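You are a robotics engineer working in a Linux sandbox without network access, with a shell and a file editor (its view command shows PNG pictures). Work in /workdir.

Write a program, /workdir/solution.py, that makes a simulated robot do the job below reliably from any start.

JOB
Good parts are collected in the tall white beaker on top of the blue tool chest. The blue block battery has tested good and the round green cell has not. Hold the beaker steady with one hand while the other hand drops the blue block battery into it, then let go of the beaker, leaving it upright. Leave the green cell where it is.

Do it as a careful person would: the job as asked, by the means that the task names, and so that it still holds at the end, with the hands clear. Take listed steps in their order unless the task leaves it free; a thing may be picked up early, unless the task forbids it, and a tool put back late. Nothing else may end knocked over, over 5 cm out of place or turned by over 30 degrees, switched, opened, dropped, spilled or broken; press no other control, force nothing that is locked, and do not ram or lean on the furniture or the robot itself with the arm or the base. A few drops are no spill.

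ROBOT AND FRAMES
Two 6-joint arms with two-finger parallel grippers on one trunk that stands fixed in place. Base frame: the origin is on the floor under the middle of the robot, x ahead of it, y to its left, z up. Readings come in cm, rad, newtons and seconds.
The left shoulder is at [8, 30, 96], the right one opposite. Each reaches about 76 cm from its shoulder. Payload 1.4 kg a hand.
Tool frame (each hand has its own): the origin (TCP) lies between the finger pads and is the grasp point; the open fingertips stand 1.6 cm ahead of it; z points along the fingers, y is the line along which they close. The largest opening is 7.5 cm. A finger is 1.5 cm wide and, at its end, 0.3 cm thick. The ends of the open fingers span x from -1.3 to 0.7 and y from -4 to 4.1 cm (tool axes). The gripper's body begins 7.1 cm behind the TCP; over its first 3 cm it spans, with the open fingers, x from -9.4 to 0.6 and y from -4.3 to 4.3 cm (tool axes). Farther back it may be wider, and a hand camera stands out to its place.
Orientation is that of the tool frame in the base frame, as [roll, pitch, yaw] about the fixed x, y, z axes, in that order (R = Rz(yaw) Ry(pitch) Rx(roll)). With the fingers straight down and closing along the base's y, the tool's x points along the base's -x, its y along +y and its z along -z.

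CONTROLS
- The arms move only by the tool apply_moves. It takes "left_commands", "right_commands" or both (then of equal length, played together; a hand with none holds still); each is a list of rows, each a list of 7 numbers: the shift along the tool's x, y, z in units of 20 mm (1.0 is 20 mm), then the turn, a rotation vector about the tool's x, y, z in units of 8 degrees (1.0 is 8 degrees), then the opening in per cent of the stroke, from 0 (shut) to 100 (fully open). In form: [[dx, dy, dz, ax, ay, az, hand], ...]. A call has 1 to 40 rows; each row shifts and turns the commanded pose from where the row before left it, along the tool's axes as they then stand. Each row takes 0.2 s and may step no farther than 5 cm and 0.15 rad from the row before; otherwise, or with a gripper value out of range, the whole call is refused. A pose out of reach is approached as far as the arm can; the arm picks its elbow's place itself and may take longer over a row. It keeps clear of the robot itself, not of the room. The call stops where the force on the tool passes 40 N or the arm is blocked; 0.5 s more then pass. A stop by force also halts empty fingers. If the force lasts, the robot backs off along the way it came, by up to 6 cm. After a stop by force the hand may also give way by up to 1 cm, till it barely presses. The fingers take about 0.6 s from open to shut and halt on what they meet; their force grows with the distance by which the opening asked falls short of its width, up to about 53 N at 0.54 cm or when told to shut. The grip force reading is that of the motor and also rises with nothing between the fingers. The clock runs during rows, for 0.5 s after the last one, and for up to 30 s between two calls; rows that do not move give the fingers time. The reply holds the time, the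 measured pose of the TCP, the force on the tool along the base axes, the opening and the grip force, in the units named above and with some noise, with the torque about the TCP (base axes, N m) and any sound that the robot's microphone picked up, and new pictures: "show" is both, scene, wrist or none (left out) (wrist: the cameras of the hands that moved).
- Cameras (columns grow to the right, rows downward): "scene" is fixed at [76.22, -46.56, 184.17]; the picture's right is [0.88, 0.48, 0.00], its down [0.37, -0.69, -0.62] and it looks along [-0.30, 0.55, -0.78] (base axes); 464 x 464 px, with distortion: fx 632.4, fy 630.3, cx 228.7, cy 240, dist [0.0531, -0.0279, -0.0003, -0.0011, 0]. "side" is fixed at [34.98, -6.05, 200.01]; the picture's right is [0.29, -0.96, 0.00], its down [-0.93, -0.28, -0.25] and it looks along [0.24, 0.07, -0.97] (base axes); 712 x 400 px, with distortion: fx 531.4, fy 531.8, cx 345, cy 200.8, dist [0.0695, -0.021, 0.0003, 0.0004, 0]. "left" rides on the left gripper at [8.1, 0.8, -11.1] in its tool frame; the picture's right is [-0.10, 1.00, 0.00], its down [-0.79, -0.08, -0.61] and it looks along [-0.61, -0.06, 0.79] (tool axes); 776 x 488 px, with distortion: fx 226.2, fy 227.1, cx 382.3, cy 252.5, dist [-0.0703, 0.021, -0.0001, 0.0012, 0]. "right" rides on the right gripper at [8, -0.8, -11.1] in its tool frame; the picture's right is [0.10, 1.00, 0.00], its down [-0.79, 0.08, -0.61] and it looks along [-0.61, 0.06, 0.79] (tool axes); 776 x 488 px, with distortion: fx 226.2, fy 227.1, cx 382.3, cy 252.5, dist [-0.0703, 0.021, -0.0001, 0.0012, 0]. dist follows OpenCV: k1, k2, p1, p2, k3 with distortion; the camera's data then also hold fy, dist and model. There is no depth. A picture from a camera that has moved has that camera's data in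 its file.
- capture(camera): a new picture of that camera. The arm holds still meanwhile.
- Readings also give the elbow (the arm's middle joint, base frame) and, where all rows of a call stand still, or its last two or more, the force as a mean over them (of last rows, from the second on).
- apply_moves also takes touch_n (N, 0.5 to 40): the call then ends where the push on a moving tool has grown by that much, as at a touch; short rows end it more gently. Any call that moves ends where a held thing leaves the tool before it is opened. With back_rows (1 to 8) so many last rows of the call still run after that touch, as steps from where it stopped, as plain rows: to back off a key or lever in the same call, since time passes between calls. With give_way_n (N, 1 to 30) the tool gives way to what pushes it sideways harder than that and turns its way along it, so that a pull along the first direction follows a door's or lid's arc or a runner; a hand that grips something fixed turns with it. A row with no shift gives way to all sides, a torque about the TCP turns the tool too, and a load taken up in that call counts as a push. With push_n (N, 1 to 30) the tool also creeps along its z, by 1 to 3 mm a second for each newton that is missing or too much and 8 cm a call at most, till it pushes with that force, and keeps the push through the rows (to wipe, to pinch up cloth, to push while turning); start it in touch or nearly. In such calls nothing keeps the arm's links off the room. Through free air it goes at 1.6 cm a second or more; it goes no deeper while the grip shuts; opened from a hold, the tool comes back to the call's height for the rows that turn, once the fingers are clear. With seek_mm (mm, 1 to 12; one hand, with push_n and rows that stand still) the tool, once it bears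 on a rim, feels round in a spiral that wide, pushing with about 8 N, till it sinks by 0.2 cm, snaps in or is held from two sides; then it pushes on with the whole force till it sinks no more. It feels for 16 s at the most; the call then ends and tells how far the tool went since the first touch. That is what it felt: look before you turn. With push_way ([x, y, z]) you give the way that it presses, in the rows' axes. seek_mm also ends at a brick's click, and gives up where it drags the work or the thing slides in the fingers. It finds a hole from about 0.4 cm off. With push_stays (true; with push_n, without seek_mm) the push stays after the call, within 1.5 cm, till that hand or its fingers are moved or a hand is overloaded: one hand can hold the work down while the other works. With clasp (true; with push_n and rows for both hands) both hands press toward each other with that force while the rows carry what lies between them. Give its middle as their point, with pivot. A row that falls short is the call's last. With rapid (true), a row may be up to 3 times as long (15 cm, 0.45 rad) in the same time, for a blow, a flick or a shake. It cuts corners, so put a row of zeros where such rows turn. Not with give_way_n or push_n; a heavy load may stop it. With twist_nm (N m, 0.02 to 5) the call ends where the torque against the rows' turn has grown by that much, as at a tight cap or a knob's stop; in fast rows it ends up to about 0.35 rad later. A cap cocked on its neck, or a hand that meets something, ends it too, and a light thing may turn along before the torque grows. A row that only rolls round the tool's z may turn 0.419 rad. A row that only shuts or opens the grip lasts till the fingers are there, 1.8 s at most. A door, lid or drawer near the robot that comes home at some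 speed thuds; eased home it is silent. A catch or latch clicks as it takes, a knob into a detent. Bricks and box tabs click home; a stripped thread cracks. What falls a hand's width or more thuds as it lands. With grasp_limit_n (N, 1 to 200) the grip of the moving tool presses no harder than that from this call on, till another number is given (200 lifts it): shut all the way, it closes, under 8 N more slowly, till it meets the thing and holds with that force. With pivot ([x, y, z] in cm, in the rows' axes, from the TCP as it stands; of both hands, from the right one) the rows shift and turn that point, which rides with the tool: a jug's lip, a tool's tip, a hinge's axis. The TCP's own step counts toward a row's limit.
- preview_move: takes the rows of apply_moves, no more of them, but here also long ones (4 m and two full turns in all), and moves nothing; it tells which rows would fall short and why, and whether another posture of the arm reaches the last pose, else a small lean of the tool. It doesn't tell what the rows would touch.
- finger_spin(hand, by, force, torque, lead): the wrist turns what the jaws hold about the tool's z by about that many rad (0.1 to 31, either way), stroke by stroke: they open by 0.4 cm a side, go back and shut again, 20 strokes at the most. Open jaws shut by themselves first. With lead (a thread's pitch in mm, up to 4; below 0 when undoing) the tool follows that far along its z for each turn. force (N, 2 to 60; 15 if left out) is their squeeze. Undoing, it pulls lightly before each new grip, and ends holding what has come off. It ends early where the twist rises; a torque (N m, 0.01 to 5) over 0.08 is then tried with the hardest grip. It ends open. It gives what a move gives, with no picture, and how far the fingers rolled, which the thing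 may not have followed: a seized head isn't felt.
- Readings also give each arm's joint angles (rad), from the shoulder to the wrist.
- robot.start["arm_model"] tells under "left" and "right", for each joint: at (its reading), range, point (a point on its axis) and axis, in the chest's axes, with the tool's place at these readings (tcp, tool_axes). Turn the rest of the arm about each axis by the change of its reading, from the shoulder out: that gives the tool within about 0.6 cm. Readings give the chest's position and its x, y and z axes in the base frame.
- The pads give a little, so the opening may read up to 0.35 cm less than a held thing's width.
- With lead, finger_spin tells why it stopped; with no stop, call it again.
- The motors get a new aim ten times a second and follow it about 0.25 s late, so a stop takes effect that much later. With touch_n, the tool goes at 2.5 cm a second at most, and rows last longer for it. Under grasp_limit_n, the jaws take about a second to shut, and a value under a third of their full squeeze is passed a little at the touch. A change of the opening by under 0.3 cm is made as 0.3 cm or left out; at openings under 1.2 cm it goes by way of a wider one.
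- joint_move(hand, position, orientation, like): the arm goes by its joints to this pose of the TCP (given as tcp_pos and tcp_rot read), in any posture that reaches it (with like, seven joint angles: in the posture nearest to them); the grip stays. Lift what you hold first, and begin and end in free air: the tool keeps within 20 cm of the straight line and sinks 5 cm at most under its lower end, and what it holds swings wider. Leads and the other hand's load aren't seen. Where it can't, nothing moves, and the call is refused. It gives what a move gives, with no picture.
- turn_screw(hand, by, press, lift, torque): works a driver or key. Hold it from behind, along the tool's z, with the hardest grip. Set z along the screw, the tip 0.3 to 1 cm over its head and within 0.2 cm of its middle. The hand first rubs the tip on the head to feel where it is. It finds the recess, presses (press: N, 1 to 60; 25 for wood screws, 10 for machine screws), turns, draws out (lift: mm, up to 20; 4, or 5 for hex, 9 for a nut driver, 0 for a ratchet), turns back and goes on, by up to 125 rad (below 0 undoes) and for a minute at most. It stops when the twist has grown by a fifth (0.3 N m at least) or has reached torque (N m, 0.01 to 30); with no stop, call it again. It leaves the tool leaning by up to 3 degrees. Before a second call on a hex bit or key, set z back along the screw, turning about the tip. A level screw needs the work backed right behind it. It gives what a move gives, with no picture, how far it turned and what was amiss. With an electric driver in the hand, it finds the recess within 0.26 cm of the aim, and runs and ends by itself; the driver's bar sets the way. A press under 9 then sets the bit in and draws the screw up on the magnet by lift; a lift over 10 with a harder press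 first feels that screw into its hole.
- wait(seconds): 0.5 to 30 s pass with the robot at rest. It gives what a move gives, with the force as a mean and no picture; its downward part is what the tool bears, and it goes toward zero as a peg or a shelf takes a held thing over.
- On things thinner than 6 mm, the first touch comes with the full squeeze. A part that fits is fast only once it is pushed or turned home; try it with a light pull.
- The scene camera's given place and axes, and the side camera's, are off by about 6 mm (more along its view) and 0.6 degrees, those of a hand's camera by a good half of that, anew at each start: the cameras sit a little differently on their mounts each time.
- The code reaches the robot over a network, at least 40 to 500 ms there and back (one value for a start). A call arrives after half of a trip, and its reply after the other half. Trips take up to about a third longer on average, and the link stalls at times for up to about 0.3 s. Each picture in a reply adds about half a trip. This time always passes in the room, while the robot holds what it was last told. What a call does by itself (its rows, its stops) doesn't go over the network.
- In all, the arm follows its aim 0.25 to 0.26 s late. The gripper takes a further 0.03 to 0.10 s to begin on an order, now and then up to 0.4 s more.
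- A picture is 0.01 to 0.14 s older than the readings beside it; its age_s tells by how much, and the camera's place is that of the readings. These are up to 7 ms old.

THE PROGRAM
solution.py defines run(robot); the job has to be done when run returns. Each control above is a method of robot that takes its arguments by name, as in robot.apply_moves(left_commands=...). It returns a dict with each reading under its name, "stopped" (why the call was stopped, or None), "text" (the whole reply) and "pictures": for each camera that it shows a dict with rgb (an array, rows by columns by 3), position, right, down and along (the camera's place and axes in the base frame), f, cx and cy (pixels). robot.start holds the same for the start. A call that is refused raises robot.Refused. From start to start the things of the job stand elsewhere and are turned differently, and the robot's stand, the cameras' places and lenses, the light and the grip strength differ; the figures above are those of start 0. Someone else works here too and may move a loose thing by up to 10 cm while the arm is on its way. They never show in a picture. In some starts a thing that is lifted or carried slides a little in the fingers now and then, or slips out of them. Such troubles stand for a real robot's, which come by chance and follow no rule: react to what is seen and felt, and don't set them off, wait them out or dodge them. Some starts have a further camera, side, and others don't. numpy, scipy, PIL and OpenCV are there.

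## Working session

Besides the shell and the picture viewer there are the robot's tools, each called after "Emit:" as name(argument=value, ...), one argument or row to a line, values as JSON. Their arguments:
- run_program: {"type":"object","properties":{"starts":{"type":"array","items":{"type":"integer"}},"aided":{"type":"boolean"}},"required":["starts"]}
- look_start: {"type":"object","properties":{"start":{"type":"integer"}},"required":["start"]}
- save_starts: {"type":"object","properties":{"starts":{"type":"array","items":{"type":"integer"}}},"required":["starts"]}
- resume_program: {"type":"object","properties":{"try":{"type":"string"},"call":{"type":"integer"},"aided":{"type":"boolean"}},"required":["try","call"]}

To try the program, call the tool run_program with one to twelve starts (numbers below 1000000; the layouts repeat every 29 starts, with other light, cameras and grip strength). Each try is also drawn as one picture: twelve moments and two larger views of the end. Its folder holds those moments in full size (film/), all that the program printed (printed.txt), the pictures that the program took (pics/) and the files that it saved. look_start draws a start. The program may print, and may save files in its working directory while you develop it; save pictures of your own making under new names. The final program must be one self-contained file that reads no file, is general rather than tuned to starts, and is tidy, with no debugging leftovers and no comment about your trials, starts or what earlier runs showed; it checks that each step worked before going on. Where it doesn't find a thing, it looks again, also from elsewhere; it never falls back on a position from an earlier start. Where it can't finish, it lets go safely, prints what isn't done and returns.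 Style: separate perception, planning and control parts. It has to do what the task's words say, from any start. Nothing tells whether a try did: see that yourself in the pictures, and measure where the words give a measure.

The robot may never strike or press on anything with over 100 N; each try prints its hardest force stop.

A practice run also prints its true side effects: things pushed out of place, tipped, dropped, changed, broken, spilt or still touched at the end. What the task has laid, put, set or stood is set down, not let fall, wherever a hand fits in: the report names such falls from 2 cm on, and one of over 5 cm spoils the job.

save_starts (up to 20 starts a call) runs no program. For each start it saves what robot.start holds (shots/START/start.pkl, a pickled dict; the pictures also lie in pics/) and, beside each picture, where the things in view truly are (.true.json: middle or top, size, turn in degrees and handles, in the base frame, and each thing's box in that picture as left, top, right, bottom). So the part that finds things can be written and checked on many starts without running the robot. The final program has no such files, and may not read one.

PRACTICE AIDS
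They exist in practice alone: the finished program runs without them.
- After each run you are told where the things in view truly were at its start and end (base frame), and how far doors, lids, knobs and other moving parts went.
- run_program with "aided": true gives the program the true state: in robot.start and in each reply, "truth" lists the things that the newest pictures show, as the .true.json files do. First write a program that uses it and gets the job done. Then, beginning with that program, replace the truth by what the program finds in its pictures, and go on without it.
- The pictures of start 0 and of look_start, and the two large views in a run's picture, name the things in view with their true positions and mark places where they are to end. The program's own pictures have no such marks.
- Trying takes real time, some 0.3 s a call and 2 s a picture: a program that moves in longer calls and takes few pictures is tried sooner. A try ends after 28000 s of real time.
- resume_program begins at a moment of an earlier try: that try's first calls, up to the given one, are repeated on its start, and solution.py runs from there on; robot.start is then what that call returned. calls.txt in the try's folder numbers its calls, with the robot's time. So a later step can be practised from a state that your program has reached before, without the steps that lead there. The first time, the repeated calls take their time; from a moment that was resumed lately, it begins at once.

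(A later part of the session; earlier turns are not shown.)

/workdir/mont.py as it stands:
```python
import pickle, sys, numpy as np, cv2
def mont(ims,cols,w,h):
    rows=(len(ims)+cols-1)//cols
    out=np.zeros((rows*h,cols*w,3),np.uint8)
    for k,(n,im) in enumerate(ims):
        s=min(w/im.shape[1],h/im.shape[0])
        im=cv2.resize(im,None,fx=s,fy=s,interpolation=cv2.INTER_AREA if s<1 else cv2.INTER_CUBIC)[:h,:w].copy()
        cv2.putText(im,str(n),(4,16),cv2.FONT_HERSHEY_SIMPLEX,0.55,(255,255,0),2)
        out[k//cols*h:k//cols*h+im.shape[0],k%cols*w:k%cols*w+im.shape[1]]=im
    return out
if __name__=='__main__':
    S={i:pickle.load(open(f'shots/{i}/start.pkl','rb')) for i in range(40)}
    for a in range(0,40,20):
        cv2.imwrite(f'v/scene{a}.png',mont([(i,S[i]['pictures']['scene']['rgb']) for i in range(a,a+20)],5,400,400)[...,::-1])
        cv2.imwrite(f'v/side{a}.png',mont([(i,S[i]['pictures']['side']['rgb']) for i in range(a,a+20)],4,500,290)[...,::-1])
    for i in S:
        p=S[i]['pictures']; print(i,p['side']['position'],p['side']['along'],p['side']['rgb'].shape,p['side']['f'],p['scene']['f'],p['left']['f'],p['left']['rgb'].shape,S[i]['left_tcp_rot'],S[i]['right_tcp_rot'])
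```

```bash
cd /workdir && ls -la . dev && cat dev/p0_head.py dev/p1_percep.py
```

```text
.:
total 108
drwxr-xr-x  8 agent agent  4096 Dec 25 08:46 .
drwxr-xr-x 22 root  root   4096 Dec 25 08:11 ..
drwxr-xr-x  2 agent agent  4096 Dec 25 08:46 dev
-rw-r--r--  1 agent agent   883 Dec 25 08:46 dry.py
-rw-r--r--  1 agent agent   812 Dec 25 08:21 dump.py
-rw-r--r--  1 agent agent   820 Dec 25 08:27 kin_check.py
-rw-r--r--  1 agent agent  1116 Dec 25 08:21 mont.py
drwxr-xr-x  2 agent agent  4096 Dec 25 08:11 pics
drwxr-xr-x  3 agent agent  4096 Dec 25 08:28 runs
drwxr-xr-x 42 agent agent  4096 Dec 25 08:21 shots
-rw-r--r--  1 agent agent 36609 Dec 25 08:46 solution.py
drwxr-xr-x  3 agent agent  4096 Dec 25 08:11 start0
-rw-r--r--  1 agent agent  1156 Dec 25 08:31 t1.py
-rw-r--r--  1 agent agent  1646 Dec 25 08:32 t2.py
-rw-r--r--  1 agent agent   600 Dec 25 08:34 t3.py
-rw-r--r--  1 agent agent  1538 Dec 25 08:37 t4.py
-rw-r--r--  1 agent agent  1692 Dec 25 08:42 t5.py
-rw-r--r--  1 agent agent  1640 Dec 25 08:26 util.py
drwxr-xr-x  2 agent agent  4096 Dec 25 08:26 v

dev:
total 64
drwxr-xr-x 2 agent agent  4096 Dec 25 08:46 .
drwxr-xr-x 8 agent agent  4096 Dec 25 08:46 ..
-rw-r--r-- 1 agent agent  4426 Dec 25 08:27 base.py
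-rw-r--r-- 1 agent agent  1188 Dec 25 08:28 e1.py
-rw-r--r-- 1 agent agent  3641 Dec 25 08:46 e2.py
-rw-r--r-- 1 agent agent  1674 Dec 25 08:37 p0_head.py
-rw-r--r-- 1 agent agent 13978 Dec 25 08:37 p1_percep.py
-rw-r--r-- 1 agent agent 15413 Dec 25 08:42 p2_plan.py
-rw-r--r-- 1 agent agent  1903 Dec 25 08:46 p3_route.py
"""Hold the beaker by its rim with one hand and drop the block battery into it with the other.

Lengths are in cm and angles in rad, in the robot's base frame.
"""
from dataclasses import dataclass, replace

import cv2
import numpy as np
from scipy.spatial.transform import Rotation

UP = np.array([0.0, 0.0, 1.0])
DEG = np.pi / 180

# The furniture and the things of the job.
TOP_Z = 96.0                         # the mat on the chest
MAT_HALF = np.array([22.0, 33.0])    # half its depth and width, inside the lip
LIP_WIDTH, LIP_HEIGHT = 1.0, 1.0
BEAKER_HEIGHT, RIM_RADIUS, FOOT_RADIUS, WALL = 13.0, 4.7, 4.3, 0.25
RIM_Z = TOP_Z + BEAKER_HEIGHT
STANDING, ON_EDGE, FLAT = (2.6, 1.75, 4.5), (4.5, 1.75, 2.6), (4.5, 2.6, 1.75)


def heading(angle):
    """Level unit vectors at these azimuths."""
    angle = np.asarray(angle, float)
    return np.stack([np.cos(angle), np.sin(angle), np.zeros_like(angle)], -1)


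def azimuth(vector):
    return np.arctan2(vector[..., 1], vector[..., 0])


def length(vector):
    return np.linalg.norm(vector, axis=-1)


def dot(a, b):
    return (a * b).sum(-1)


def turned(vector, angle):
    """Vectors turned about the vertical."""
    c, s = np.cos(angle), np.sin(angle)
    x, y = c * vector[..., 0] - s * vector[..., 1], s * vector[..., 0] + c * vector[..., 1]
    return np.stack([x, y, np.broadcast_to(vector[..., 2], x.shape)], -1)


def foot(place):
    """The point on the mat for places given as (x, y, yaw)."""
    return place * [1, 1, 0] + TOP_Z * UP


def grid(*axes):
    """Every combination of the values on these axes, one a row."""
    return np.stack(np.meshgrid(*axes, indexing="ij"), -1).reshape(-1, len(axes))


# ======================================================================================
# Perception
# ======================================================================================

BLUE, BRIGHT, ANY = range(3)         # an edge has blue inside, brighter inside, or any contrast
EDGE_SCALE = np.array([0.05, 0.05, 0.03])
DIRECTIONS = 16


@dataclass
class Outline:
    """Points on a thing's edges; seen from the camera, the inside is left of each tangent."""
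    points: np.ndarray
    tangents: np.ndarray
    kinds: np.ndarray
    shown: np.ndarray


@dataclass
class Chest:
    place: np.ndarray

    def outline(self, place, eye):
        """The line between the mat and the blue lip."""
        local, inward = [], []
        for axis, count in ((0, 26), (1, 18)):
            for side in (-1, 1):
                for along in np.linspace(-0.96, 0.96, count):
                    local.append(np.r_[np.roll([side, along], axis) * MAT_HALF, 0])
                    inward.append(np.r_[np.roll([-side, 0], axis), 0])
        yaw = place[..., None, 2]
        points = foot(place)[..., None, :] + turned(np.array(local), yaw)
        inward = turned(np.array(inward, float), yaw)
        over_lip = dot(eye[..., None, :] - points, inward) < 0
        points = points + LIP_HEIGHT * over_lip[..., None] * UP
        return Outline(points, np.cross(UP, inward), np.full(len(local), BLUE), np.ones_like(over_lip))

    def local(self, points):
        """Points in the chest's axes: depth, side and height over the mat."""
        return turned(points - foot(self.place), -self.place[2])

    def places(self, step, inset):
        half = MAT_HALF - inset
        local = grid(np.arange(-half[0], half[0], step), np.arange(-half[1], half[1], step), [0.0])
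        return (turned(local, self.place[2]) + self.place) * [1, 1, 0]


@dataclass
class Beaker:
    place: np.ndarray

    def outline(self, place, eye):
        """The rim, both flanks and the near side of the foot."""
        base = foot(place)[..., None, :]
        to_eye = eye[..., None, :] - base
        facing, height = azimuth(to_eye), to_eye[..., 2]
        taper = (RIM_RADIUS - FOOT_RADIUS) / BEAKER_HEIGHT
        flank = np.arccos(np.clip((FOOT_RADIUS + taper * height) / length(to_eye[..., :2]), 0, 0.99))
        around = np.linspace(-np.pi, np.pi, 36, endpoint=False)
        rise = np.linspace(0.1, 0.95, 14)
        front = np.linspace(-0.8, 0.8, 8)
        angle = facing + np.concatenate([around + 0 * flank, flank + 0 * rise, -flank + 0 * rise,
                                         flank * front], -1)
        z = BEAKER_HEIGHT * np.r_[np.ones(36), rise, rise, np.zeros(8)]
        points = base + (FOOT_RADIUS + taper * z)[:, None] * heading(angle) + z[:, None] * UP
        on_flank = (z > 0) & (z < BEAKER_HEIGHT)
        tangents = np.where(on_flank[:, None], UP, heading(angle + np.pi / 2))
        from_above = height > BEAKER_HEIGHT + 0.1 * length(to_eye)
        on_rim = z == BEAKER_HEIGHT
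        kinds = np.where(on_rim & from_above, BRIGHT, ANY)
        shown = ~on_rim | from_above | (np.cos(angle - facing) > np.cos(flank))
        return Outline(points, tangents, kinds, shown)

    def hides(self, eye, points):
        """Whether the beaker stands between the eye and these points."""
        share = np.linspace(0, 0.98, 40)[:, None]
        way = eye + share * (points[..., None, :] - eye)
        inside = (length((way - self.place)[..., :2]) < RIM_RADIUS + 0.2) & (way[..., 2] < RIM_Z + 0.2)
        return inside.any(-1)


@dataclass
class Battery:
    place: np.ndarray
    size: tuple = STANDING

    def outline(self, place, eye):
        """The silhouette of the block."""
        half, axes = np.array(self.size) / 2, np.eye(3)
        local, first, second = [], [], []
        for k in range(3):
            for a, b in grid([-1, 1], [-1, 1]):
                u, v = a * axes[(k + 1) % 3], b * axes[(k + 2) % 3]
                for along in np.linspace(-0.7, 0.7, 1 + int(1.7 * self.size[k])):
                    local.append((u + v + along * axes[k] + UP) * half)
                    first.append(u)
                    second.append(v)
        yaw = place[..., None, 2]
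        points = foot(place)[..., None, :] + turned(np.array(local), yaw)
        first, second = turned(np.array(first), yaw), turned(np.array(second), yaw)
        to_eye = eye[..., None, :] - points
        sees_first, sees_second = dot(to_eye, first) > 0, dot(to_eye, second) > 0
        tangents = np.cross(first, second) * np.where(sees_first, 1, -1)[..., None]
        return Outline(points, tangents, np.full(len(local), BLUE), sees_first != sees_second)


class View:
    """One picture with its lens, its camera's pose and its edges."""

    def __init__(self, picture):
        self.eye = np.array(picture["position"], float)
        self.axes = np.array([picture["right"], picture["down"], picture["along"]], float)
        self.focal = np.array([picture["f"], picture.get("fy", picture["f"])])
        self.centre = np.array([picture["cx"], picture["cy"]])
        self.dist = np.array(picture.get("dist", np.zeros(5)), float)
        self.blockers = np.zeros((0, 4))
        rgb = cv2.GaussianBlur(np.asarray(picture["rgb"], np.float32), (0, 0), 0.8)
        self.size = np.array(rgb.shape[1::-1])
        self.blue = np.clip((rgb[..., 2] - np.maximum(rgb[..., 0], 0.8 * rgb[..., 1]))
                            / (rgb[..., 2] + rgb[..., 0] + 20), 0, 0.3)
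        layers = np.dstack([self.blue, np.log(rgb + 25)])
        self.slopes = [cv2.Sobel(layers, cv2.CV_32F, dx, 1 - dx, scale=0.125) for dx in (1, 0)]
        self.maps = {}

    def project(self, points, pose=None):
        """Pixels of points (..., n, 3), and whether they lie in the picture."""
        eye, axes = pose or (self.eye, self.axes)
        local = (points - eye[..., None, :]) @ np.swapaxes(axes, -1, -2)
        x, y = np.moveaxis(local[..., :2] / np.maximum(local[..., 2:], 0.5), -1, 0)
        k1, k2, p1, p2, k3 = self.dist
        r2 = np.minimum(x * x + y * y, 9.0)
        gain = 1 + r2 * (k1 + r2 * (k2 + r2 * k3))
        pixels = np.stack([x * gain + 2 * p1 * x * y + p2 * (r2 + 2 * x * x),
                           y * gain + 2 * p2 * x * y + p1 * (r2 + 2 * y * y)], -1)
        pixels = pixels * self.focal + self.centre
        return pixels, (local[..., 2] > 1) & ((pixels > 3) & (pixels < self.size - 4)).all(-1)

    def trace(self, outline, pose=None):
        """Pixels, inward normals and visibility of an outline."""
        pixels, inside = self.project(outline.points, pose)
        step = self.project(outline.points + 0.05 * outline.tangents, pose)[0] - pixels
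        normals = step[..., ::-1] * [1, -1] / (length(step)[..., None] + 1e-9)
        return pixels, normals, inside & outline.shown

    def blocked(self, points):
        """Whether one of the robot's parts stands between the camera and these points."""
        rays, centres = points - self.eye, self.blockers[:, :3] - self.eye
        reach = length(rays)[..., None]
        along = np.clip(rays @ centres.T / reach, 0, reach)
        miss = dot(centres, centres) - 2 * along * (rays @ centres.T) / reach + along ** 2
        return (miss < self.blockers[:, 3] ** 2).any(-1)

    @staticmethod
    def sample(image, pixels):
        flat = pixels.reshape(-1, 2).astype(np.float32)
        padded = np.resize(flat, (-(-len(flat) // 1000), 1000, 2))
        values = cv2.remap(image, padded, None, cv2.INTER_LINEAR)
        return values.reshape(-1, *image.shape[2:])[:len(flat)].reshape(pixels.shape[:-1] + image.shape[2:])

    @staticmethod
    def edge_strength(across, along, kind):
        """How strong an edge of this kind is, from the layers' slopes across and along it."""
        if kind == BLUE:
            value, stray = across[..., 0], np.abs(along[..., 0])
        elif kind == BRIGHT:
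            value, stray = across[..., 1:].mean(-1), np.abs(along[..., 1:].mean(-1))
        else:
            value, stray = length(across[..., 1:]), length(along[..., 1:])
        return np.maximum(value - stray, 0) / EDGE_SCALE[kind]

    def edge_maps(self, kind, slack):
        """For each direction, how near a fitting edge each pixel is."""
        if (kind, slack) not in self.maps:
            dx, dy = self.slopes
            maps = []
            for c, s, _ in heading(np.arange(DIRECTIONS) * 2 * np.pi / DIRECTIONS).astype(np.float32):
                strength = self.edge_strength(c * dx + s * dy, c * dy - s * dx, kind).astype(np.float32)
                spread = cv2.dilate(strength / (strength + 1), np.ones((2 * slack + 1,) * 2, np.uint8))
                maps.append(cv2.GaussianBlur(spread, (0, 0), 0.6 * slack + 0.3))
            self.maps[kind, slack] = np.array(maps)
        return self.maps[kind, slack]

    def support(self, outline, slack, pose=None):
        """Edge support (0 to 1) of each point of many outlines, and which points are in view."""
        pixels, normals, shown = self.trace(outline, pose)
        column, row = np.moveaxis(np.clip(np.rint(pixels), 0, self.size - 1).astype(int), -1, 0)
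        direction = np.rint(azimuth(normals) * DIRECTIONS / (2 * np.pi)).astype(int) % DIRECTIONS
        values = np.zeros(shown.shape)
        for kind in np.unique(outline.kinds):
            values += (outline.kinds == kind) * self.edge_maps(kind, slack)[direction, row, column]
        return values * shown, shown

    def nearest_edges(self, pixels, normals, kinds, reach):
        """Offset along each normal to the likeliest edge within reach, and that edge's weight."""
        offsets = np.arange(-reach, reach + 0.1, 0.5)
        tangents = normals[:, ::-1] * [1, -1]
        spots = (pixels[:, None, None] + offsets[:, None, None] * normals[:, None, None]
                 + np.array([-1.5, 0, 1.5])[:, None] * tangents[:, None, None])
        slope = np.stack([self.sample(image, spots).mean(2) for image in self.slopes], -1)
        across, along = dot(slope, normals[:, None, None]), dot(slope, tangents[:, None, None])
        strength = np.choose(kinds[:, None], [self.edge_strength(across, along, k) for k in range(3)])
        left, middle, right = strength[:, :-2], strength[:, 1:-1], strength[:, 2:]
        weight = middle / (middle + 1) * ((middle > left) & (middle >= right))
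        rows, best = np.arange(len(pixels)), np.argmax(weight / (1 + (2 * offsets[1:-1] / reach) ** 2), 1)
        bend = np.minimum(left + right - 2 * middle, -1e-6)[rows, best]
        between = np.clip(0.25 * (left - right)[rows, best] / bend, -0.25, 0.25)
        return offsets[1:-1][best] + between, weight[rows, best]


@dataclass
class Fit:
    error: np.ndarray       # of the camera's mounting
    things: list
    matched: list           # for each thing, how many of its points in view met an edge
    in_view: list
    cost: float             # of straying from the expected values

    def share(self, index):
        return self.matched[index] / max(self.in_view[index], 1)


def fit_outlines(view, camera, error, error_sigma, things, place_sigmas, reach, guess=None):
    """Adjust a camera's error and the things' places till their outlines lie on the picture's edges.

    camera(error) gives the camera's pose; the sigmas say how far each value may stray.
    """
    expected = np.concatenate([error] + [thing.place for thing in things])
    sigma = np.concatenate([error_sigma] + list(place_sigmas))
    cuts = np.cumsum([len(error)] + [3] * (len(things) - 1))
    strayed = np.zeros(len(sigma))
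    if guess is not None:
        strayed[:len(error)] = (guess - error) / error_sigma

    def unpack(amounts):
        own, *places = np.split(expected + amounts * sigma, cuts, -1)
        return own, places

    own, places = unpack(strayed)
    view.eye, view.axes = camera(own)
    clear = []
    for thing, place in zip(things, places):
        points = thing.outline(place, view.eye).points
        hidden = view.blocked(points)
        for other in things:
            if isinstance(other, Beaker) and other is not thing:
                hidden |= other.hides(view.eye, points)
        clear.append(~hidden)
    owner = np.repeat(np.arange(len(things)), [len(c) for c in clear])
    clear = np.concatenate(clear)

    for reach in (*np.geomspace(reach, 3, 5), 3, 3):
        trial = strayed + 1e-3 * np.vstack([np.zeros(len(sigma)), np.eye(len(sigma))])
        own, places = unpack(trial)
        pose = camera(own)
        outlines = [thing.outline(place, pose[0]) for thing, place in zip(things, places)]
        pixels, normals, shown = (np.concatenate(part, 1)
                                  for part in zip(*(view.trace(o, pose) for o in outlines)))
        kinds = np.concatenate([np.broadcast_to(o.kinds, o.shown.shape)[0] for o in outlines])
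        slope = dot(pixels[1:] - pixels[0], normals[0]).T / 1e-3
        used = shown[0] & clear & (np.abs(slope).max(1) < 500)
        offset, strength = view.nearest_edges(np.where(used[:, None], pixels[0], 0), normals[0], kinds, reach)
        step = np.zeros(len(sigma))
        for _ in range(4):
            weight = used * strength / (1 + ((offset - slope @ step) / (0.3 * reach)) ** 2) ** 2 / (0.4 * reach) ** 2
            step = np.linalg.solve(slope.T * weight @ slope + np.eye(len(sigma)),
                                   slope.T * weight @ offset - strayed)
        strayed = strayed + step

    own, places = unpack(strayed)
    view.eye, view.axes = camera(own)
    met = used & (np.abs(offset - slope @ step) < 1.3) & (strength > 0.2)
    return Fit(own, [replace(thing, place=place) for thing, place in zip(things, places)],
               np.bincount(owner, met), np.bincount(owner, used), float(strayed @ strayed))


def rigid_camera(view):
    """A camera whose error is a small turn and shift from its present pose."""
    eye, axes = view.eye, view.axes
    return lambda error: (eye + error[..., 3:], axes @ Rotation.from_rotvec(error[..., :3]).as_matrix())
```

```bash
cd /workdir && cat dev/p2_plan.py dev/p3_route.py dev/e2.py
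```

```text
# ======================================================================================
# Planning
# ======================================================================================

STROKE = 7.5
# Rows of balls that fill a finger: z, half thickness, radius and the x of each ball, in tool axes.
FINGER_ROWS = ((0.9, 0.2, 0.7, (0,)), (-0.3, 0.25, 0.7, (0, -1)), (-1.7, 0.4, 0.75, (-0.1, -1.2, -2.3)),
               (-3.2, 0.7, 0.95, (-0.3, -2, -3.6)), (-4.7, 1.05, 1.2, (-0.5, -2.2, -3.9, -5.5)),
               (-6.2, 1.15, 1.35, (-0.6, -2.5, -4.4, -6.3, -8.2)))
FINGER_BALLS = np.array([(x, side * half, z, radius) for z, half, radius, xs in FINGER_ROWS
                         for x in xs for side in (-1, 1)])
BODY_BALLS = np.array([(x, y, -8.5, 1.7) for x in (-0.8, -3.2, -5.6, -8) for y in (-3, -1, 1, 3)]
                      + [(-8.3, 0, -10.8, 1.7)] + [(-4.4, 0, z, 3.2) for z in (-11, -14, -17)])
CAMERA_BALLS = np.array([(x, 0.06 * x + 0.3, 0.1 * x - 12.9, 0.8) for x in (0, 1.6, 3.2, 4.8, 6.4)]
                        + [(8.7, 0.85, -12, 1.8)])
FINGERS = slice(0, len(FINGER_BALLS))
NOT_FINGERS = slice(FINGERS.stop, None)
CAMERA = slice(FINGERS.stop + len(BODY_BALLS), FINGERS.stop + len(BODY_BALLS) + len(CAMERA_BALLS))


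def tool_axes(bearing, tilt, roll=0.0):
    """Tool axes as columns, for fingers that point along a bearing, tilted up from straight down."""
    bearing, tilt, roll = np.broadcast_arrays(bearing, tilt, roll)
    z = np.sin(tilt)[..., None] * heading(bearing) - np.cos(tilt)[..., None] * UP
    level = heading(bearing + np.pi / 2)
    y = np.cos(roll)[..., None] * level + np.sin(roll)[..., None] * np.cross(z, level)
    return np.stack([np.cross(y, z), y, z], -1)


class Arm:
    """One arm's kinematics. Its error is how far the six joints and the base lie from their readings."""
    OFFSET, UPPER, FORE, CRANK, WRIST = 2.0, 26.4, 25.226, 0.2402, 7.4
    TOOL = np.array([4.4, 0.0, 16.63])

    def __init__(self, side, model, chest_position):
        self.side = side
        self.mirror = 1.0 if side == "left" else -1.0
        self.limits = np.delete(model["range"], 2, 0).T
        self.base = np.add(chest_position, model["point"][0] * np.array([1, 1, 0]))
        self.error = np.zeros(9)

    def chain(self, joints, error):
        """The tool's place and axes, and the points and directions along the arm."""
        q = joints + error[..., :6]
        out, across = heading(-self.mirror * q[..., 0]), heading(np.pi / 2 - self.mirror * q[..., 0])

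        def leaning(angle):
            return np.sin(angle)[..., None] * out + np.cos(angle)[..., None] * UP

        shoulder = self.base + error[..., 6:] + self.OFFSET * out
        elbow = shoulder + self.UPPER * leaning(q[..., 1])
        knuckle = elbow + self.FORE * leaning(q[..., 1] + q[..., 2] - self.CRANK)
        ahead = leaning(q[..., 1:4].sum(-1))
        under = np.cross(across, ahead)
        wrist = knuckle + self.WRIST * ahead
        swing, roll = self.mirror * (q[..., 4:5] - np.pi / 2), -self.mirror * q[..., 5:6]
        z = np.cos(swing) * ahead + np.sin(swing) * across
        x = np.cos(roll) * under + np.sin(roll) * np.cross(z, under)
        axes = np.stack([x, np.cross(z, x), z], -1)
        return wrist + axes @ self.TOOL, axes, (shoulder, elbow, knuckle, wrist, ahead, under, across)

    def pose(self, joints):
        """Where the tool truly is at these joint readings."""
        return self.chain(joints, self.error)[:2]

    def read_pose(self, joints):
        """Where the robot takes the tool to be at these joint readings."""
        return self.chain(joints, np.zeros(9))[:2]

    def solve(self, position, axes, spare=0.4):
        """Joint readings that put the tool truly at a pose, and whether it is reached with room to spare."""
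        wrist = position - axes @ self.TOOL - self.base - self.error[6:]
        bearing = azimuth(wrist)
        out, across = heading(bearing), heading(bearing + np.pi / 2)
        x, z = axes[..., 0], axes[..., 2]
        pitch = np.arctan2(dot(z, out), z[..., 2]) % (2 * np.pi)
        under = np.cos(pitch)[..., None] * out - np.sin(pitch)[..., None] * UP
        far = dot(wrist, out) - self.OFFSET - self.WRIST * np.sin(pitch)
        high = wrist[..., 2] - self.WRIST * np.cos(pitch)
        span = np.hypot(far, high)
        bend = np.arccos(np.clip((span ** 2 - self.UPPER ** 2 - self.FORE ** 2)
                                 / (2 * self.UPPER * self.FORE), -1, 1))
        lift = np.arctan2(far, high) - np.arctan2(self.FORE * np.sin(bend), self.UPPER + self.FORE * np.cos(bend))
        joints = np.stack([-self.mirror * bearing, lift, bend + self.CRANK, pitch - lift - bend - self.CRANK,
                           np.pi / 2 + self.mirror * np.arcsin(np.clip(dot(z, across), -1, 1)),
                           -self.mirror * np.arctan2(dot(x, np.cross(z, under)), dot(x, under))], -1)
        joints = joints - self.error[:6]
        inside = np.minimum(joints - self.limits[0], self.limits[1] - joints).min(-1)
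        return joints, ((self.UPPER + self.FORE - span > spare) & (inside > 0.15 * spare)
                        & (joints[..., 2] > self.CRANK + 0.03))

    def bearing_to(self, place):
        return azimuth(place - self.base)

    def balls(self, joints, opening):
        """Balls (x, y, z, radius) that fill the hand and the arm."""
        position, axes, (shoulder, elbow, knuckle, wrist, ahead, under, across) = self.chain(joints, self.error)
        hand = np.vstack([FINGER_BALLS, BODY_BALLS, CAMERA_BALLS * [1, self.mirror, 1, 1]])
        apart = np.zeros((len(hand), 3))
        apart[FINGERS, 1] = np.sign(FINGER_BALLS[:, 1]) / 2
        local = hand[:, :3] + apart * np.asarray(opening)[..., None, None]
        forearm = knuckle - elbow
        crank = 5.5 * np.cross(forearm, across) / self.FORE
        links = ([(wrist - 4.5 * under, 3.4), (wrist - 7.5 * under, 3.6), (wrist - 5 * under - 3.5 * ahead, 2.8),
                  (knuckle, 4.2), (elbow, 5.0)]
                 + [(elbow + t * forearm + (1 - t) * crank, 3.8) for t in (0.15, 0.35, 0.55, 0.75)]
                 + [(shoulder + t * (elbow - shoulder), 3.8) for t in (0.25, 0.5, 0.75)])
        centres = np.concatenate([position[..., None, :] + local @ np.swapaxes(axes, -1, -2),
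                                  np.stack([centre for centre, _ in links], -2)], -2)
        return with_radius(centres, np.r_[hand[:, 3], [radius for _, radius in links]])


def with_radius(centres, radius):
    return np.concatenate([centres, np.broadcast_to(radius, centres.shape[:-1])[..., None]], -1)


def battery_balls(battery):
    """Balls that fill the battery as it rests on the mat."""
    half = np.array(battery.size) / 2
    local = grid(*(np.linspace(0.85 - h, h - 0.85, round(h / 0.75)) for h in half)) + half * UP
    return with_radius(foot(battery.place) + turned(local, battery.place[2]), 1.1)


def ball_gap(balls, others):
    """The smallest gap between each set of balls and one other set."""
    a, b = balls[..., :3] - others[0, :3], others[:, :3] - others[0, :3]
    squares = dot(a, a)[..., None] + dot(b, b) - 2 * a @ b.T
    return ((np.sqrt(np.maximum(squares, 0)) - others[:, 3]).min(-1) - balls[..., 3]).min(-1)


def box_distance(points, low, high):
    outside = np.maximum(np.subtract(low, points), points - high)
    return length(np.maximum(outside, 0)) + np.minimum(outside.max(-1), 0)


def beaker_gap(balls, beaker):
    """The smallest gap between each set of balls and the beaker's wall."""
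    height = balls[..., 2] - TOP_Z
    radius = np.interp(height, [0, BEAKER_HEIGHT], [FOOT_RADIUS, RIM_RADIUS]) - WALL / 2
    distance = np.hypot(length(balls[..., :2] - beaker.place[:2]) - radius, np.maximum(height - BEAKER_HEIGHT, 0))
    return (distance - WALL / 2 - balls[..., 3]).min(-1)


def furniture_gap(balls, chest):
    """The smallest gap between each set of balls and the chest with its lip and handles."""
    local = chest.local(balls[..., :3])
    depth, width = MAT_HALF + LIP_WIDTH
    body = box_distance(local, (-depth, -width, -TOP_Z), (depth, width, 0))
    handles = box_distance(local, (-depth - 4, -width - 7, -TOP_Z), (depth, width, -3.5))
    off_lip = np.abs((np.abs(local[..., :2]) - MAT_HALF).max(-1) - LIP_WIDTH / 2) - LIP_WIDTH / 2
    lip = np.hypot(np.maximum(off_lip, 0), np.maximum(local[..., 2] - LIP_HEIGHT, 0))
    return (np.minimum(np.minimum(body, handles), lip) - balls[..., 3]).min(-1)


def room_gap(balls, chest):
    """Like furniture_gap, but also for the walls and for what is stored on the back of the top."""
    local = chest.local(balls[..., NOT_FINGERS, :3])
    stored = box_distance(local, (-7, -MAT_HALF[1], 0), (*MAT_HALF, 4))
    walls = np.minimum(MAT_HALF[0] + 3 - local[..., 0], local[..., 1] + MAT_HALF[1] + 32)
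    return np.minimum(furniture_gap(balls, chest), (np.minimum(stored, walls) - balls[..., NOT_FINGERS, 3]).min(-1))


def shortfall(gap, wanted):
    """A cost that rises as a gap shrinks below the wanted one."""
    return np.maximum(1 - gap / wanted, 0) ** 2


@dataclass
class Stance:
    """A pose of one hand, with the way it comes in and what it costs."""
    position: np.ndarray
    axes: np.ndarray
    way_out: np.ndarray
    opening: float
    cost: float

    def backed(self, distance):
        return self.position + distance * self.way_out, self.axes


def reachable(arm, position, axes, way_out, distances, spare):
    """Joint readings along each way out, and which poses are in reach all along it."""
    points = position[:, None] + np.array(distances)[:, None] * way_out[:, None]
    joints, ok = arm.solve(points, axes[:, None], spare)
    return joints, np.flatnonzero(ok.all(1))


def ranked(position, axes, way_out, opening, cost):
    opening = np.broadcast_to(opening, cost.shape)
    return [Stance(position[i], axes[i], way_out[i], opening[i], cost[i])
            for i in np.argsort(cost) if np.isfinite(cost[i])]


def pick_stances(arm, chest, beaker, battery, obstacles, spare=0.4):
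    """Ways to take the battery by two opposite faces, best first."""
    quarter, skew, tilt, play = grid(range(4), np.array([0, -8, 8, -16, 16]) * DEG,
                                     np.arange(25, 86, 5) * DEG, [3.0, 2.0]).T
    bearing = battery.place[2] + quarter * np.pi / 2 + skew
    axes = tool_axes(bearing, tilt)
    width = np.where(quarter % 2, *battery.size[:2])
    tip_drop = 1.6 * np.cos(tilt) + 0.7 * np.sin(tilt)
    height = np.maximum(battery.size[2] - 1.3, tip_drop + 0.3)
    position = foot(battery.place) + height[:, None] * UP - 0.3 * heading(bearing)
    way_out = -axes[..., 2] + 0.3 * UP
    way_out /= length(way_out)[:, None]
    joints, keep = reachable(arm, position, axes, way_out, (0, 2.5, 5), spare)
    opening = np.minimum(width + play, STROKE)
    balls = arm.balls(joints[keep], opening[keep, None])
    under = np.minimum(room_gap(balls, chest) + 10, furniture_gap(balls[..., NOT_FINGERS, :], chest)).min(1)
    room = room_gap(balls, chest).min(1)
    around = np.minimum(beaker_gap(balls, beaker), ball_gap(balls, obstacles) - 0.5).min(1)
    cost = np.full(len(tilt), np.inf)
    cost[keep] = np.where((under > 0.6) & (around > 0.6) & (room > 0),
                          3 * shortfall(under, 3) + 4 * shortfall(around, 2.5), np.inf)
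    cost += (skew / (12 * DEG)) ** 2 + 0.2 * (3 - play) + 0.3 * (width - 1.75) + stretch_cost(arm, joints[:, 0])
    return ranked(position, axes, way_out, opening, cost)


def stretch_cost(arm, joints):
    """Prefers a bent elbow and a wrist that is not swung far."""
    return shortfall(joints[..., 2] - arm.CRANK, 0.7) + 0.3 * (joints[..., 4] - np.pi / 2) ** 2


def pinch_stances(arm, chest, beaker, obstacles, spare=0.4):
    """Ways to pinch the beaker's wall, with the fingers coming down on the rim along it, best first."""
    side, swing, tilt = grid([-1, 1], np.arange(-60, 61, 10) * DEG, np.arange(45, 76, 3) * DEG).T
    bearing = arm.bearing_to(beaker.place) + swing
    axes = tool_axes(bearing, tilt)
    tip_depth = np.interp(tilt, np.array([55, 75]) * DEG, [2.1, 1.4])
    chord = tip_depth * np.tan(tilt) + 0.4
    sag = RIM_RADIUS - WALL - np.sqrt((RIM_RADIUS - WALL) ** 2 - (chord / 2) ** 2)
    tip = (foot(beaker.place) + (BEAKER_HEIGHT - tip_depth)[:, None] * UP + (chord / 2 - 0.4)[:, None] * heading(bearing)
           + (side * (RIM_RADIUS - 0.03 - (WALL + sag) / 2))[:, None] * axes[..., 1])
    position = tip - axes @ [0.6, 0, 1.5]
    way_out = np.cos(0.5) * UP - np.sin(0.5) * heading(bearing)
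    joints, keep = reachable(arm, position, axes, way_out, (0, 2, 4), spare)
    opening = WALL + sag + 1.8
    balls = arm.balls(joints[keep], opening[keep, None])
    around = np.minimum(room_gap(balls, chest), ball_gap(balls, obstacles)).min(1)
    cost = np.full(len(tilt), np.inf)
    cost[keep] = np.where(around > 1, 3 * shortfall(around, 3), np.inf)
    cost += (np.maximum(tilt - 55 * DEG, 0) / (14 * DEG)) ** 2 + stretch_cost(arm, joints[:, 0])
    return ranked(position, axes, way_out, opening, cost)


class DropPlanner:
    """Ways to bring a held battery into the beaker's mouth; load is its balls in tool axes."""
    HOVER = 4.5

    def __init__(self, arm, chest, beaker, load, opening, spare=0.4):
        swing, tilt, short, aside, rise = grid(
            np.arange(-45, 46, 15) * DEG, np.arange(50, 111, 7.5) * DEG, [0, 0.8, 1.6], [-1, 0, 1],
            [-0.5, 0.5, 1.5, 2.5]).T
        bearing = arm.bearing_to(beaker.place) + swing
        axes = tool_axes(bearing, tilt)
        middle = foot(beaker.place) - short[:, None] * heading(bearing) + aside[:, None] * axes[..., 1]
        position = middle - (axes @ load[:, :3].mean(0)) * [1, 1, 0] + (BEAKER_HEIGHT + rise)[:, None] * UP
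        way_out = np.cos(0.25) * UP - np.sin(0.25) * heading(bearing)
        joints, keep = reachable(arm, position, axes, way_out, (0, self.HOVER), spare)
        balls = arm.balls(joints[keep, 0], opening)
        held = with_radius(position[keep, None] + load[:, :3] @ np.swapaxes(axes[keep], 1, 2), load[:, 3])
        inside = RIM_RADIUS - WALL - (length(held[..., :2] - beaker.place[:2]) + held[..., 3]).max(1)
        around = np.minimum(beaker_gap(balls, beaker), room_gap(balls, chest))
        fall = (held[..., 2] - held[..., 3]).min(1) - RIM_Z
        cost = (4 * shortfall(inside, 2.2) + 3 * shortfall(around, 1.8) + 0.25 * (fall + 3)
                + 0.5 * stretch_cost(arm, joints[keep, 0]))
        good = np.flatnonzero((inside > 0.7) & (around > 0.8))
        good = good[np.argsort(cost[good])][:400]
        self.poses = position[keep][good], axes[keep][good], way_out[keep][good]
        self.opening, self.cost = opening, cost[good]
        falling = held[good] - [0, 0, 3, 0]
        self.balls = np.concatenate([balls[good, :CAMERA.stop + 4], held[good], falling], 1)

    def stances(self, holder_balls):
        """The ways that keep clear of the holding hand, best first."""
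        if not len(self.cost):
            return []
        gap = ball_gap(self.balls, holder_balls[:CAMERA.stop + 4])
        return ranked(*self.poses, self.opening, np.where(gap > 0.9, self.cost + 5 * shortfall(gap, 2.5), np.inf))


def load_of(stance, battery):
    """The battery's balls in the axes of the tool that takes it in this stance."""
    balls = battery_balls(battery)
    return with_radius((balls[:, :3] - stance.position) @ stance.axes, balls[:, 3])


def route(arm, start, goal, gap_of, margin):
    """Joint waypoints from start to goal that keep the margin, or None.

    gap_of(joints) gives the gap to everything around; close to either end less than the margin will do.
    """
    ends = np.array([start, goal])
    end_gaps, end_points = gap_of(ends), arm.balls(ends, 0.0)[:, ::6, :3]

    def is_free(joints):
        points = arm.balls(joints, 0.0)[:, None, ::6, :3]
        travel = length(points - end_points).mean(-1)
        return gap_of(joints) >= np.minimum(margin, (end_gaps - 0.3 + 0.15 * travel).min(1))

    def leg_is_free(a, b):
        return is_free(np.linspace(a, b, 3 + int(length((b - a) * levers) / 1.2))).all()

    levers = np.array([50, 40, 35, 25, 18, 12])
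    if leg_is_free(start, goal):
        return [goal]
    random = np.random.default_rng(0)
    for spread in (6, 12, 20):
        samples = (start + random.uniform(-0.1, 1.1, (500, 1)).clip(0, 1) * (goal - start)
                   + random.normal(0, spread, (500, 6)) * [1, 1.5, 1.5, 1, 0.5, 0.3] / levers)
        samples = samples[arm.solve(*arm.pose(samples), spare=0.6)[1] & (samples[:, 2] > arm.CRANK + 0.2)]
        nodes = np.vstack([ends, samples[is_free(samples)][:150]])
        legs = length((nodes[:, None] - nodes) * levers) + 3
        checked = set()
        for _ in range(400):
            before = shortest_path(legs, directed=False, indices=1, return_predecessors=True)[1]
            if before[0] < 0:
                break
            way = [0]
            while way[-1] != 1:
                way.append(before[way[-1]])
            for a, b in zip(way, way[1:]):
                if (a, b) not in checked and not leg_is_free(nodes[a], nodes[b]):
                    legs[a, b] = legs[b, a] = np.inf
                    break
                checked.add((a, b))
            else:
                return list(nodes[way[1:]])
    return None


import pickle
from scipy.sparse.csgraph import shortest_path
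class Hand:
    def __init__(s,robot,side):
        s.robot=robot; s.side=side; s.arm=Arm(side,robot.start['arm_model'][side],robot.start['chest position']); s.take(robot.start); s.aim=s.joints.copy(); s.opening=STROKE
    def take(s,r):
        s.reply=r; s.joints=np.delete(r[s.side+'_joint angles'],2); s.width=r[s.side+'_gripper_width']
    def follow(s,way,speed=14.,rest=2,**kw):
        way=np.array([s.aim,*way]); dense=np.vstack([np.linspace(a,b,30,endpoint=False) for a,b in zip(way,way[1:])]+[way[-1:]])
        p,R=s.arm.read_pose(dense); d=np.maximum(length(np.diff(p,axis=0))/speed,Rotation.from_matrix(np.swapaxes(R[:-1],1,2)@R[1:]).magnitude()/min(.5,speed/20))+1e-9
        T=np.r_[0,np.cumsum(d)]; n=int(np.ceil(T[-1]/.2*1.25))+1; u=np.linspace(0,1,n+1); u=u-.25*np.sin(2*np.pi*u)/(2*np.pi)
        Q=np.stack([np.interp(u*T[-1],T,dense[:,k]) for k in range(6)],1); Q=np.vstack([Q]+[Q[-1:]]*rest); p,R=s.arm.read_pose(Q)
        rows=np.c_[np.einsum('nij,ni->nj',R[:-1],np.diff(p,axis=0))/2,Rotation.from_matrix(np.swapaxes(R[:-1],1,2)@R[1:]).as_rotvec()/(8*DEG),np.full(len(Q)-1,100*s.opening/STROKE)]
        for k in range(0,len(rows),40):
            s.take(s.robot.apply_moves(**{s.side+'_commands':rows[k:k+40].tolist()},**(kw if k+40>=len(rows) else {})))
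            if s.reply['stopped']: print('STOP',s.reply['stopped'])
        s.aim=way[-1]
    def balls(s): return s.arm.balls(s.joints,s.width)
def run(robot):
    th={t['name']:t for t in robot.start['truth']['things']} if isinstance(robot.start['truth'],dict) else {t['name']:t for t in robot.start['truth']}
    d=th['top tool chest drawer']; a=-np.array(d['axis']); a/=np.linalg.norm(a); h=np.array(d['handles'][0])+a*26.05; b=th['block battery']
    C,B,T=Chest(np.r_[h[:2],azimuth(a)]),Beaker(np.r_[th['water beaker']['centre'][:2],0]),Battery(np.r_[b['centre'][:2],b['yaw']*DEG])
    H={s:Hand(robot,s) for s in('left','right')}; log=[]
    def go(h,p,R,tag):
        o=H['left' if h.side=='right' else 'right']; ob=np.vstack([o.balls(),battery_balls(T)])
        def gap(q):
            bl=h.arm.balls(q,STROKE); return np.minimum(np.minimum(room_gap(bl,C),beaker_gap(bl,B)),ball_gap(bl,ob))
        q,ok=h.arm.solve(p,R)
        if not ok or gap(q[None])[0]<3: print('skip',tag,ok); return
        w=route(h.arm,h.aim,q,gap,4)
        if w is None: print('no route',tag); return
        h.follow(w,show='wrist'); r=h.reply
        log.append(dict(tag=tag,side=h.side,q=h.joints,aim=h.aim,width=h.width,pic=r['pictures'][h.side],other=o.joints,owidth=o.width,force=r[h.side+'_force']))
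        print(h.side,tag,len(w),np.round((h.joints-h.aim)/DEG,1))
    def home(h,tag='home'):
        br=h.arm.bearing_to(B.place)+h.arm.mirror*.25; go(h,h.arm.base+34*heading(br)+24*UP,tool_axes(br,55*DEG),tag)
    for h in H.values(): home(h)
    FAR=np.array([[0,0,300,1.]])
    for h in H.values():
        br=h.arm.bearing_to(B.place); d=length((B.place-h.arm.base)[:2])
        go(h,h.arm.base+(d-14)*heading(br)+25*UP,tool_axes(br,60*DEG),'survey')
        P=pinch_stances(h.arm,C,B,FAR)
        h.opening=2.6
        if P:
            for k in(10,6.5): go(h,*P[0].backed(k),'pinch')
        go(h,h.arm.base+(d-9)*heading(br)+20*UP,tool_axes(br-h.arm.mirror*.4,75*DEG),'drop')
        h.opening=4.75
        K=pick_stances(h.arm,C,B,T,FAR)
        if K:
            for k in(13,7): go(h,*K[0].backed(k),'pick')
        h.opening=STROKE
        home(h)
    pickle.dump(dict(log=log,things=[C.place,B.place,T.place],start={k:v for k,v in robot.start.items() if k!='pictures'}),open('log.pkl','wb'))
```

```bash
cd /workdir && cat util.py t4.py dry.py; cat shots/0/pics/*scene*.true.json | head -c 3500; ls runs; ls runs/*
```

```text
import pickle, json, glob, numpy as np, cv2
from mont import mont
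def load(i): return pickle.load(open(f'shots/{i}/start.pkl','rb'))
def truth(i):
    th={}
    for f in glob.glob(f'shots/{i}/pics/*.true.json'):
        for t in json.load(open(f))['things']: th[t['name']]=t
    return th
def loadpic(png):
    d=json.load(open(png[:-4]+'.json')); d['rgb']=cv2.imread(png)[...,::-1].copy(); return d
def K(c): return np.array([[c['f'],0,c['cx']],[0,c['fy'],c['cy']],[0,0,1.]])
def RC(c): return np.array([c['right'],c['down'],c['along']],float)
def proj(c,P):
    X=(np.atleast_2d(P)-np.array(c['position']))@RC(c).T
    return cv2.projectPoints(X.astype(float),np.zeros(3),np.zeros(3),K(c),np.array(c['dist'],float))[0][:,0]
def ray(c,uv):
    n=cv2.undistortPoints(np.array(uv,float).reshape(-1,1,2),K(c),np.array(c['dist'],float))[:,0]
    return np.c_[n,np.ones(len(n))]@RC(c)
def onz(c,uv,z):
    r=ray(c,uv); p=np.array(c['position']); return p+r*((z-p[2])/r[:,2])[:,None]
def ortho(c,z,x0,x1,y0,y1,s):
    xs=np.arange(x1,x0,-1/s); ys=np.arange(y1,y0,-1/s)
    X,Y=np.meshgrid(xs,ys,indexing='ij')
    uv=proj(c,np.c_[X.ravel(),Y.ravel(),np.full(X.size,z)]).reshape(*X.shape,2).astype(np.float32)
    im=cv2.remap(c['rgb'],uv[...,0],uv[...,1],cv2.INTER_LINEAR)
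    for x in range(int(np.ceil(x0/20))*20,int(x1),20):
        r=min(int((x1-x)*s),im.shape[0]-1); im[r,::3]=(255,255,0); cv2.putText(im,str(x),(2,r-2),0,0.4,(255,0,255),1)
    for y in range(int(np.ceil(y0/20))*20,int(y1),20):
        r=min(int((y1-y)*s),im.shape[1]-1); im[::3,r]=(255,255,0); cv2.putText(im,str(y),(r+2,im.shape[0]-4),0,0.4,(255,0,255),1)
    return im
from util import *
exec(open('dev/p0_head.py').read()+open('dev/p1_percep.py').read())
np.set_printoptions(precision=2,suppress=True,linewidth=200)
def tplaces(th):
    d=th['top tool chest drawer']; a=-np.array(d['axis']); a/=np.linalg.norm(a); h=np.array(d['handles'][0])+a*25.7
    b=th['block battery']
    return Chest(np.r_[h[:2],azimuth(a)]),Beaker(np.r_[th['water beaker']['centre'][:2],0]),Battery(np.r_[b['centre'][:2],b['yaw']*DEG])
def draw(view,pic,things,s=1):
    im=cv2.resize((255*(pic['rgb']/255.)**.75).astype(np.uint8),None,fx=s,fy=s,interpolation=cv2.INTER_CUBIC)
    for t,col in zip(things,[(255,255,0),(255,0,0),(0,255,0)]):
        o=t.outline(t.place,view.eye); px,n,sh=view.trace(o); sh=sh&~view.blocked(o.points)
        for p,nn in zip(px[sh],n[sh]):
            p=(p+.5)*s-.5; cv2.line(im,tuple(np.rint(p).astype(int)),tuple(np.rint(p+nn*3).astype(int)),col,1)
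    return im
if __name__=='__main__':
    ims=[];out=[]
    for i in range(40):
        s=load(i); T=tplaces(truth(i))
        for cam in('scene','side'):
            v=View(s['pictures'][cam])
            f=fit_outlines(v,rigid_camera(v),np.zeros(6),[.012]*3+[.7]*3,T,[[1,1,.002],[.05,.05,1],[.1,.1,.02]],14)
            out.append(np.r_[T[0].local(foot(f.things[0].place))[:2],[f.share(k) for k in range(3)],f.cost])
            if i in(0,7,9) : ims.append((i,draw(v,s['pictures'][cam],f.things)))
    out=np.array(out); print(np.percentile(out,[0,10,50,90,100],axis=0))
    cv2.imwrite('v/a.png',mont(ims[0::2]+ims[1::2],3,560,464)[...,::-1])
from util import *; import solution as S, sys
from scipy.spatial.transform import Rotation as Rot
class F:
    def __init__(s,i):
        s.start=load(i); s.start['truth']=list(truth(i).values()); s.st=dict(s.start); s.arm={h:S.Arm(h,s.start['arm_model'][h],s.start['chest position']) for h in('left','right')}
    def apply_moves(s,**k):
        for h,A in s.arm.items():
            if h+'_commands' in k:
                p,R=A.read_pose(np.delete(s.st[h+'_joint angles'],2))
                for r in np.array(k[h+'_commands']):
                    assert np.linalg.norm(r[:3])*2<5 and np.linalg.norm(r[3:6])*8*S.DEG<.15,r
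                    p=p+R@r[:3]*2; R=R@Rot.from_rotvec(r[3:6]*8*S.DEG).as_matrix()
                s.st[h+'_joint angles']=np.insert(A.solve(p,R)[0],2,0); print(len(k[h+'_commands']),end=' ')
        return dict(s.st)
for i in sys.argv[1:]: S.run(F(int(i)))
{"time_s": 0.0, "things": [{"name": "block battery", "centre": [65.2, -7.9, 98.4], "size": [2.6, 1.8, 4.8], "yaw": -64.0, "tilt": 0, "foot_top_z": [96.0, 100.8], "box": [282, 381, 297, 411]}, {"name": "water beaker", "centre": [61.7, 3.1, 102.5], "size": [9.6, 9.4, 13.0], "yaw": 5.0, "tilt": 0, "foot_top_z": [96.0, 109.0], "box": [270, 263, 339, 359]}, {"name": "rechargeable cell", "centre": [60.0, 14.9, 96.7], "size": [5.0, 1.4, 1.4], "yaw": -90.0, "tilt": 0, "foot_top_z": [96.0, 97.4], "box": [319, 262, 328, 271]}, {"name": "top tool chest drawer", "centre": [66.1, 5.0, 87.2], "handles": [[49.8, 5.0, 91.2]], "moves": "slides", "axis": [-1.0, 0.0, 0.0], "now": 0.0, "shut_open": [0.0, 37.5], "box": [142, 196, 317, 465]}, {"name": "second tool chest drawer", "centre": [66.1, 5.0, 77.9], "handles": [[49.8, 5.0, 81.9]], "moves": "slides", "axis": [-1.0, 0.0, 0.0], "now": 0.0, "shut_open": [0.0, 37.5]}, {"name": "third tool chest drawer", "centre": [66.1, 5.0, 68.5], "handles": [[49.8, 5.0, 72.5]], "moves": "slides", "axis": [-1.0, 0.0, 0.0], "now": 0.0, "shut_open": [0.0, 37.5]}]}003_start0
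calls.txt
film
film.png
log.pkl
pics
printed.txt
solution.py
```

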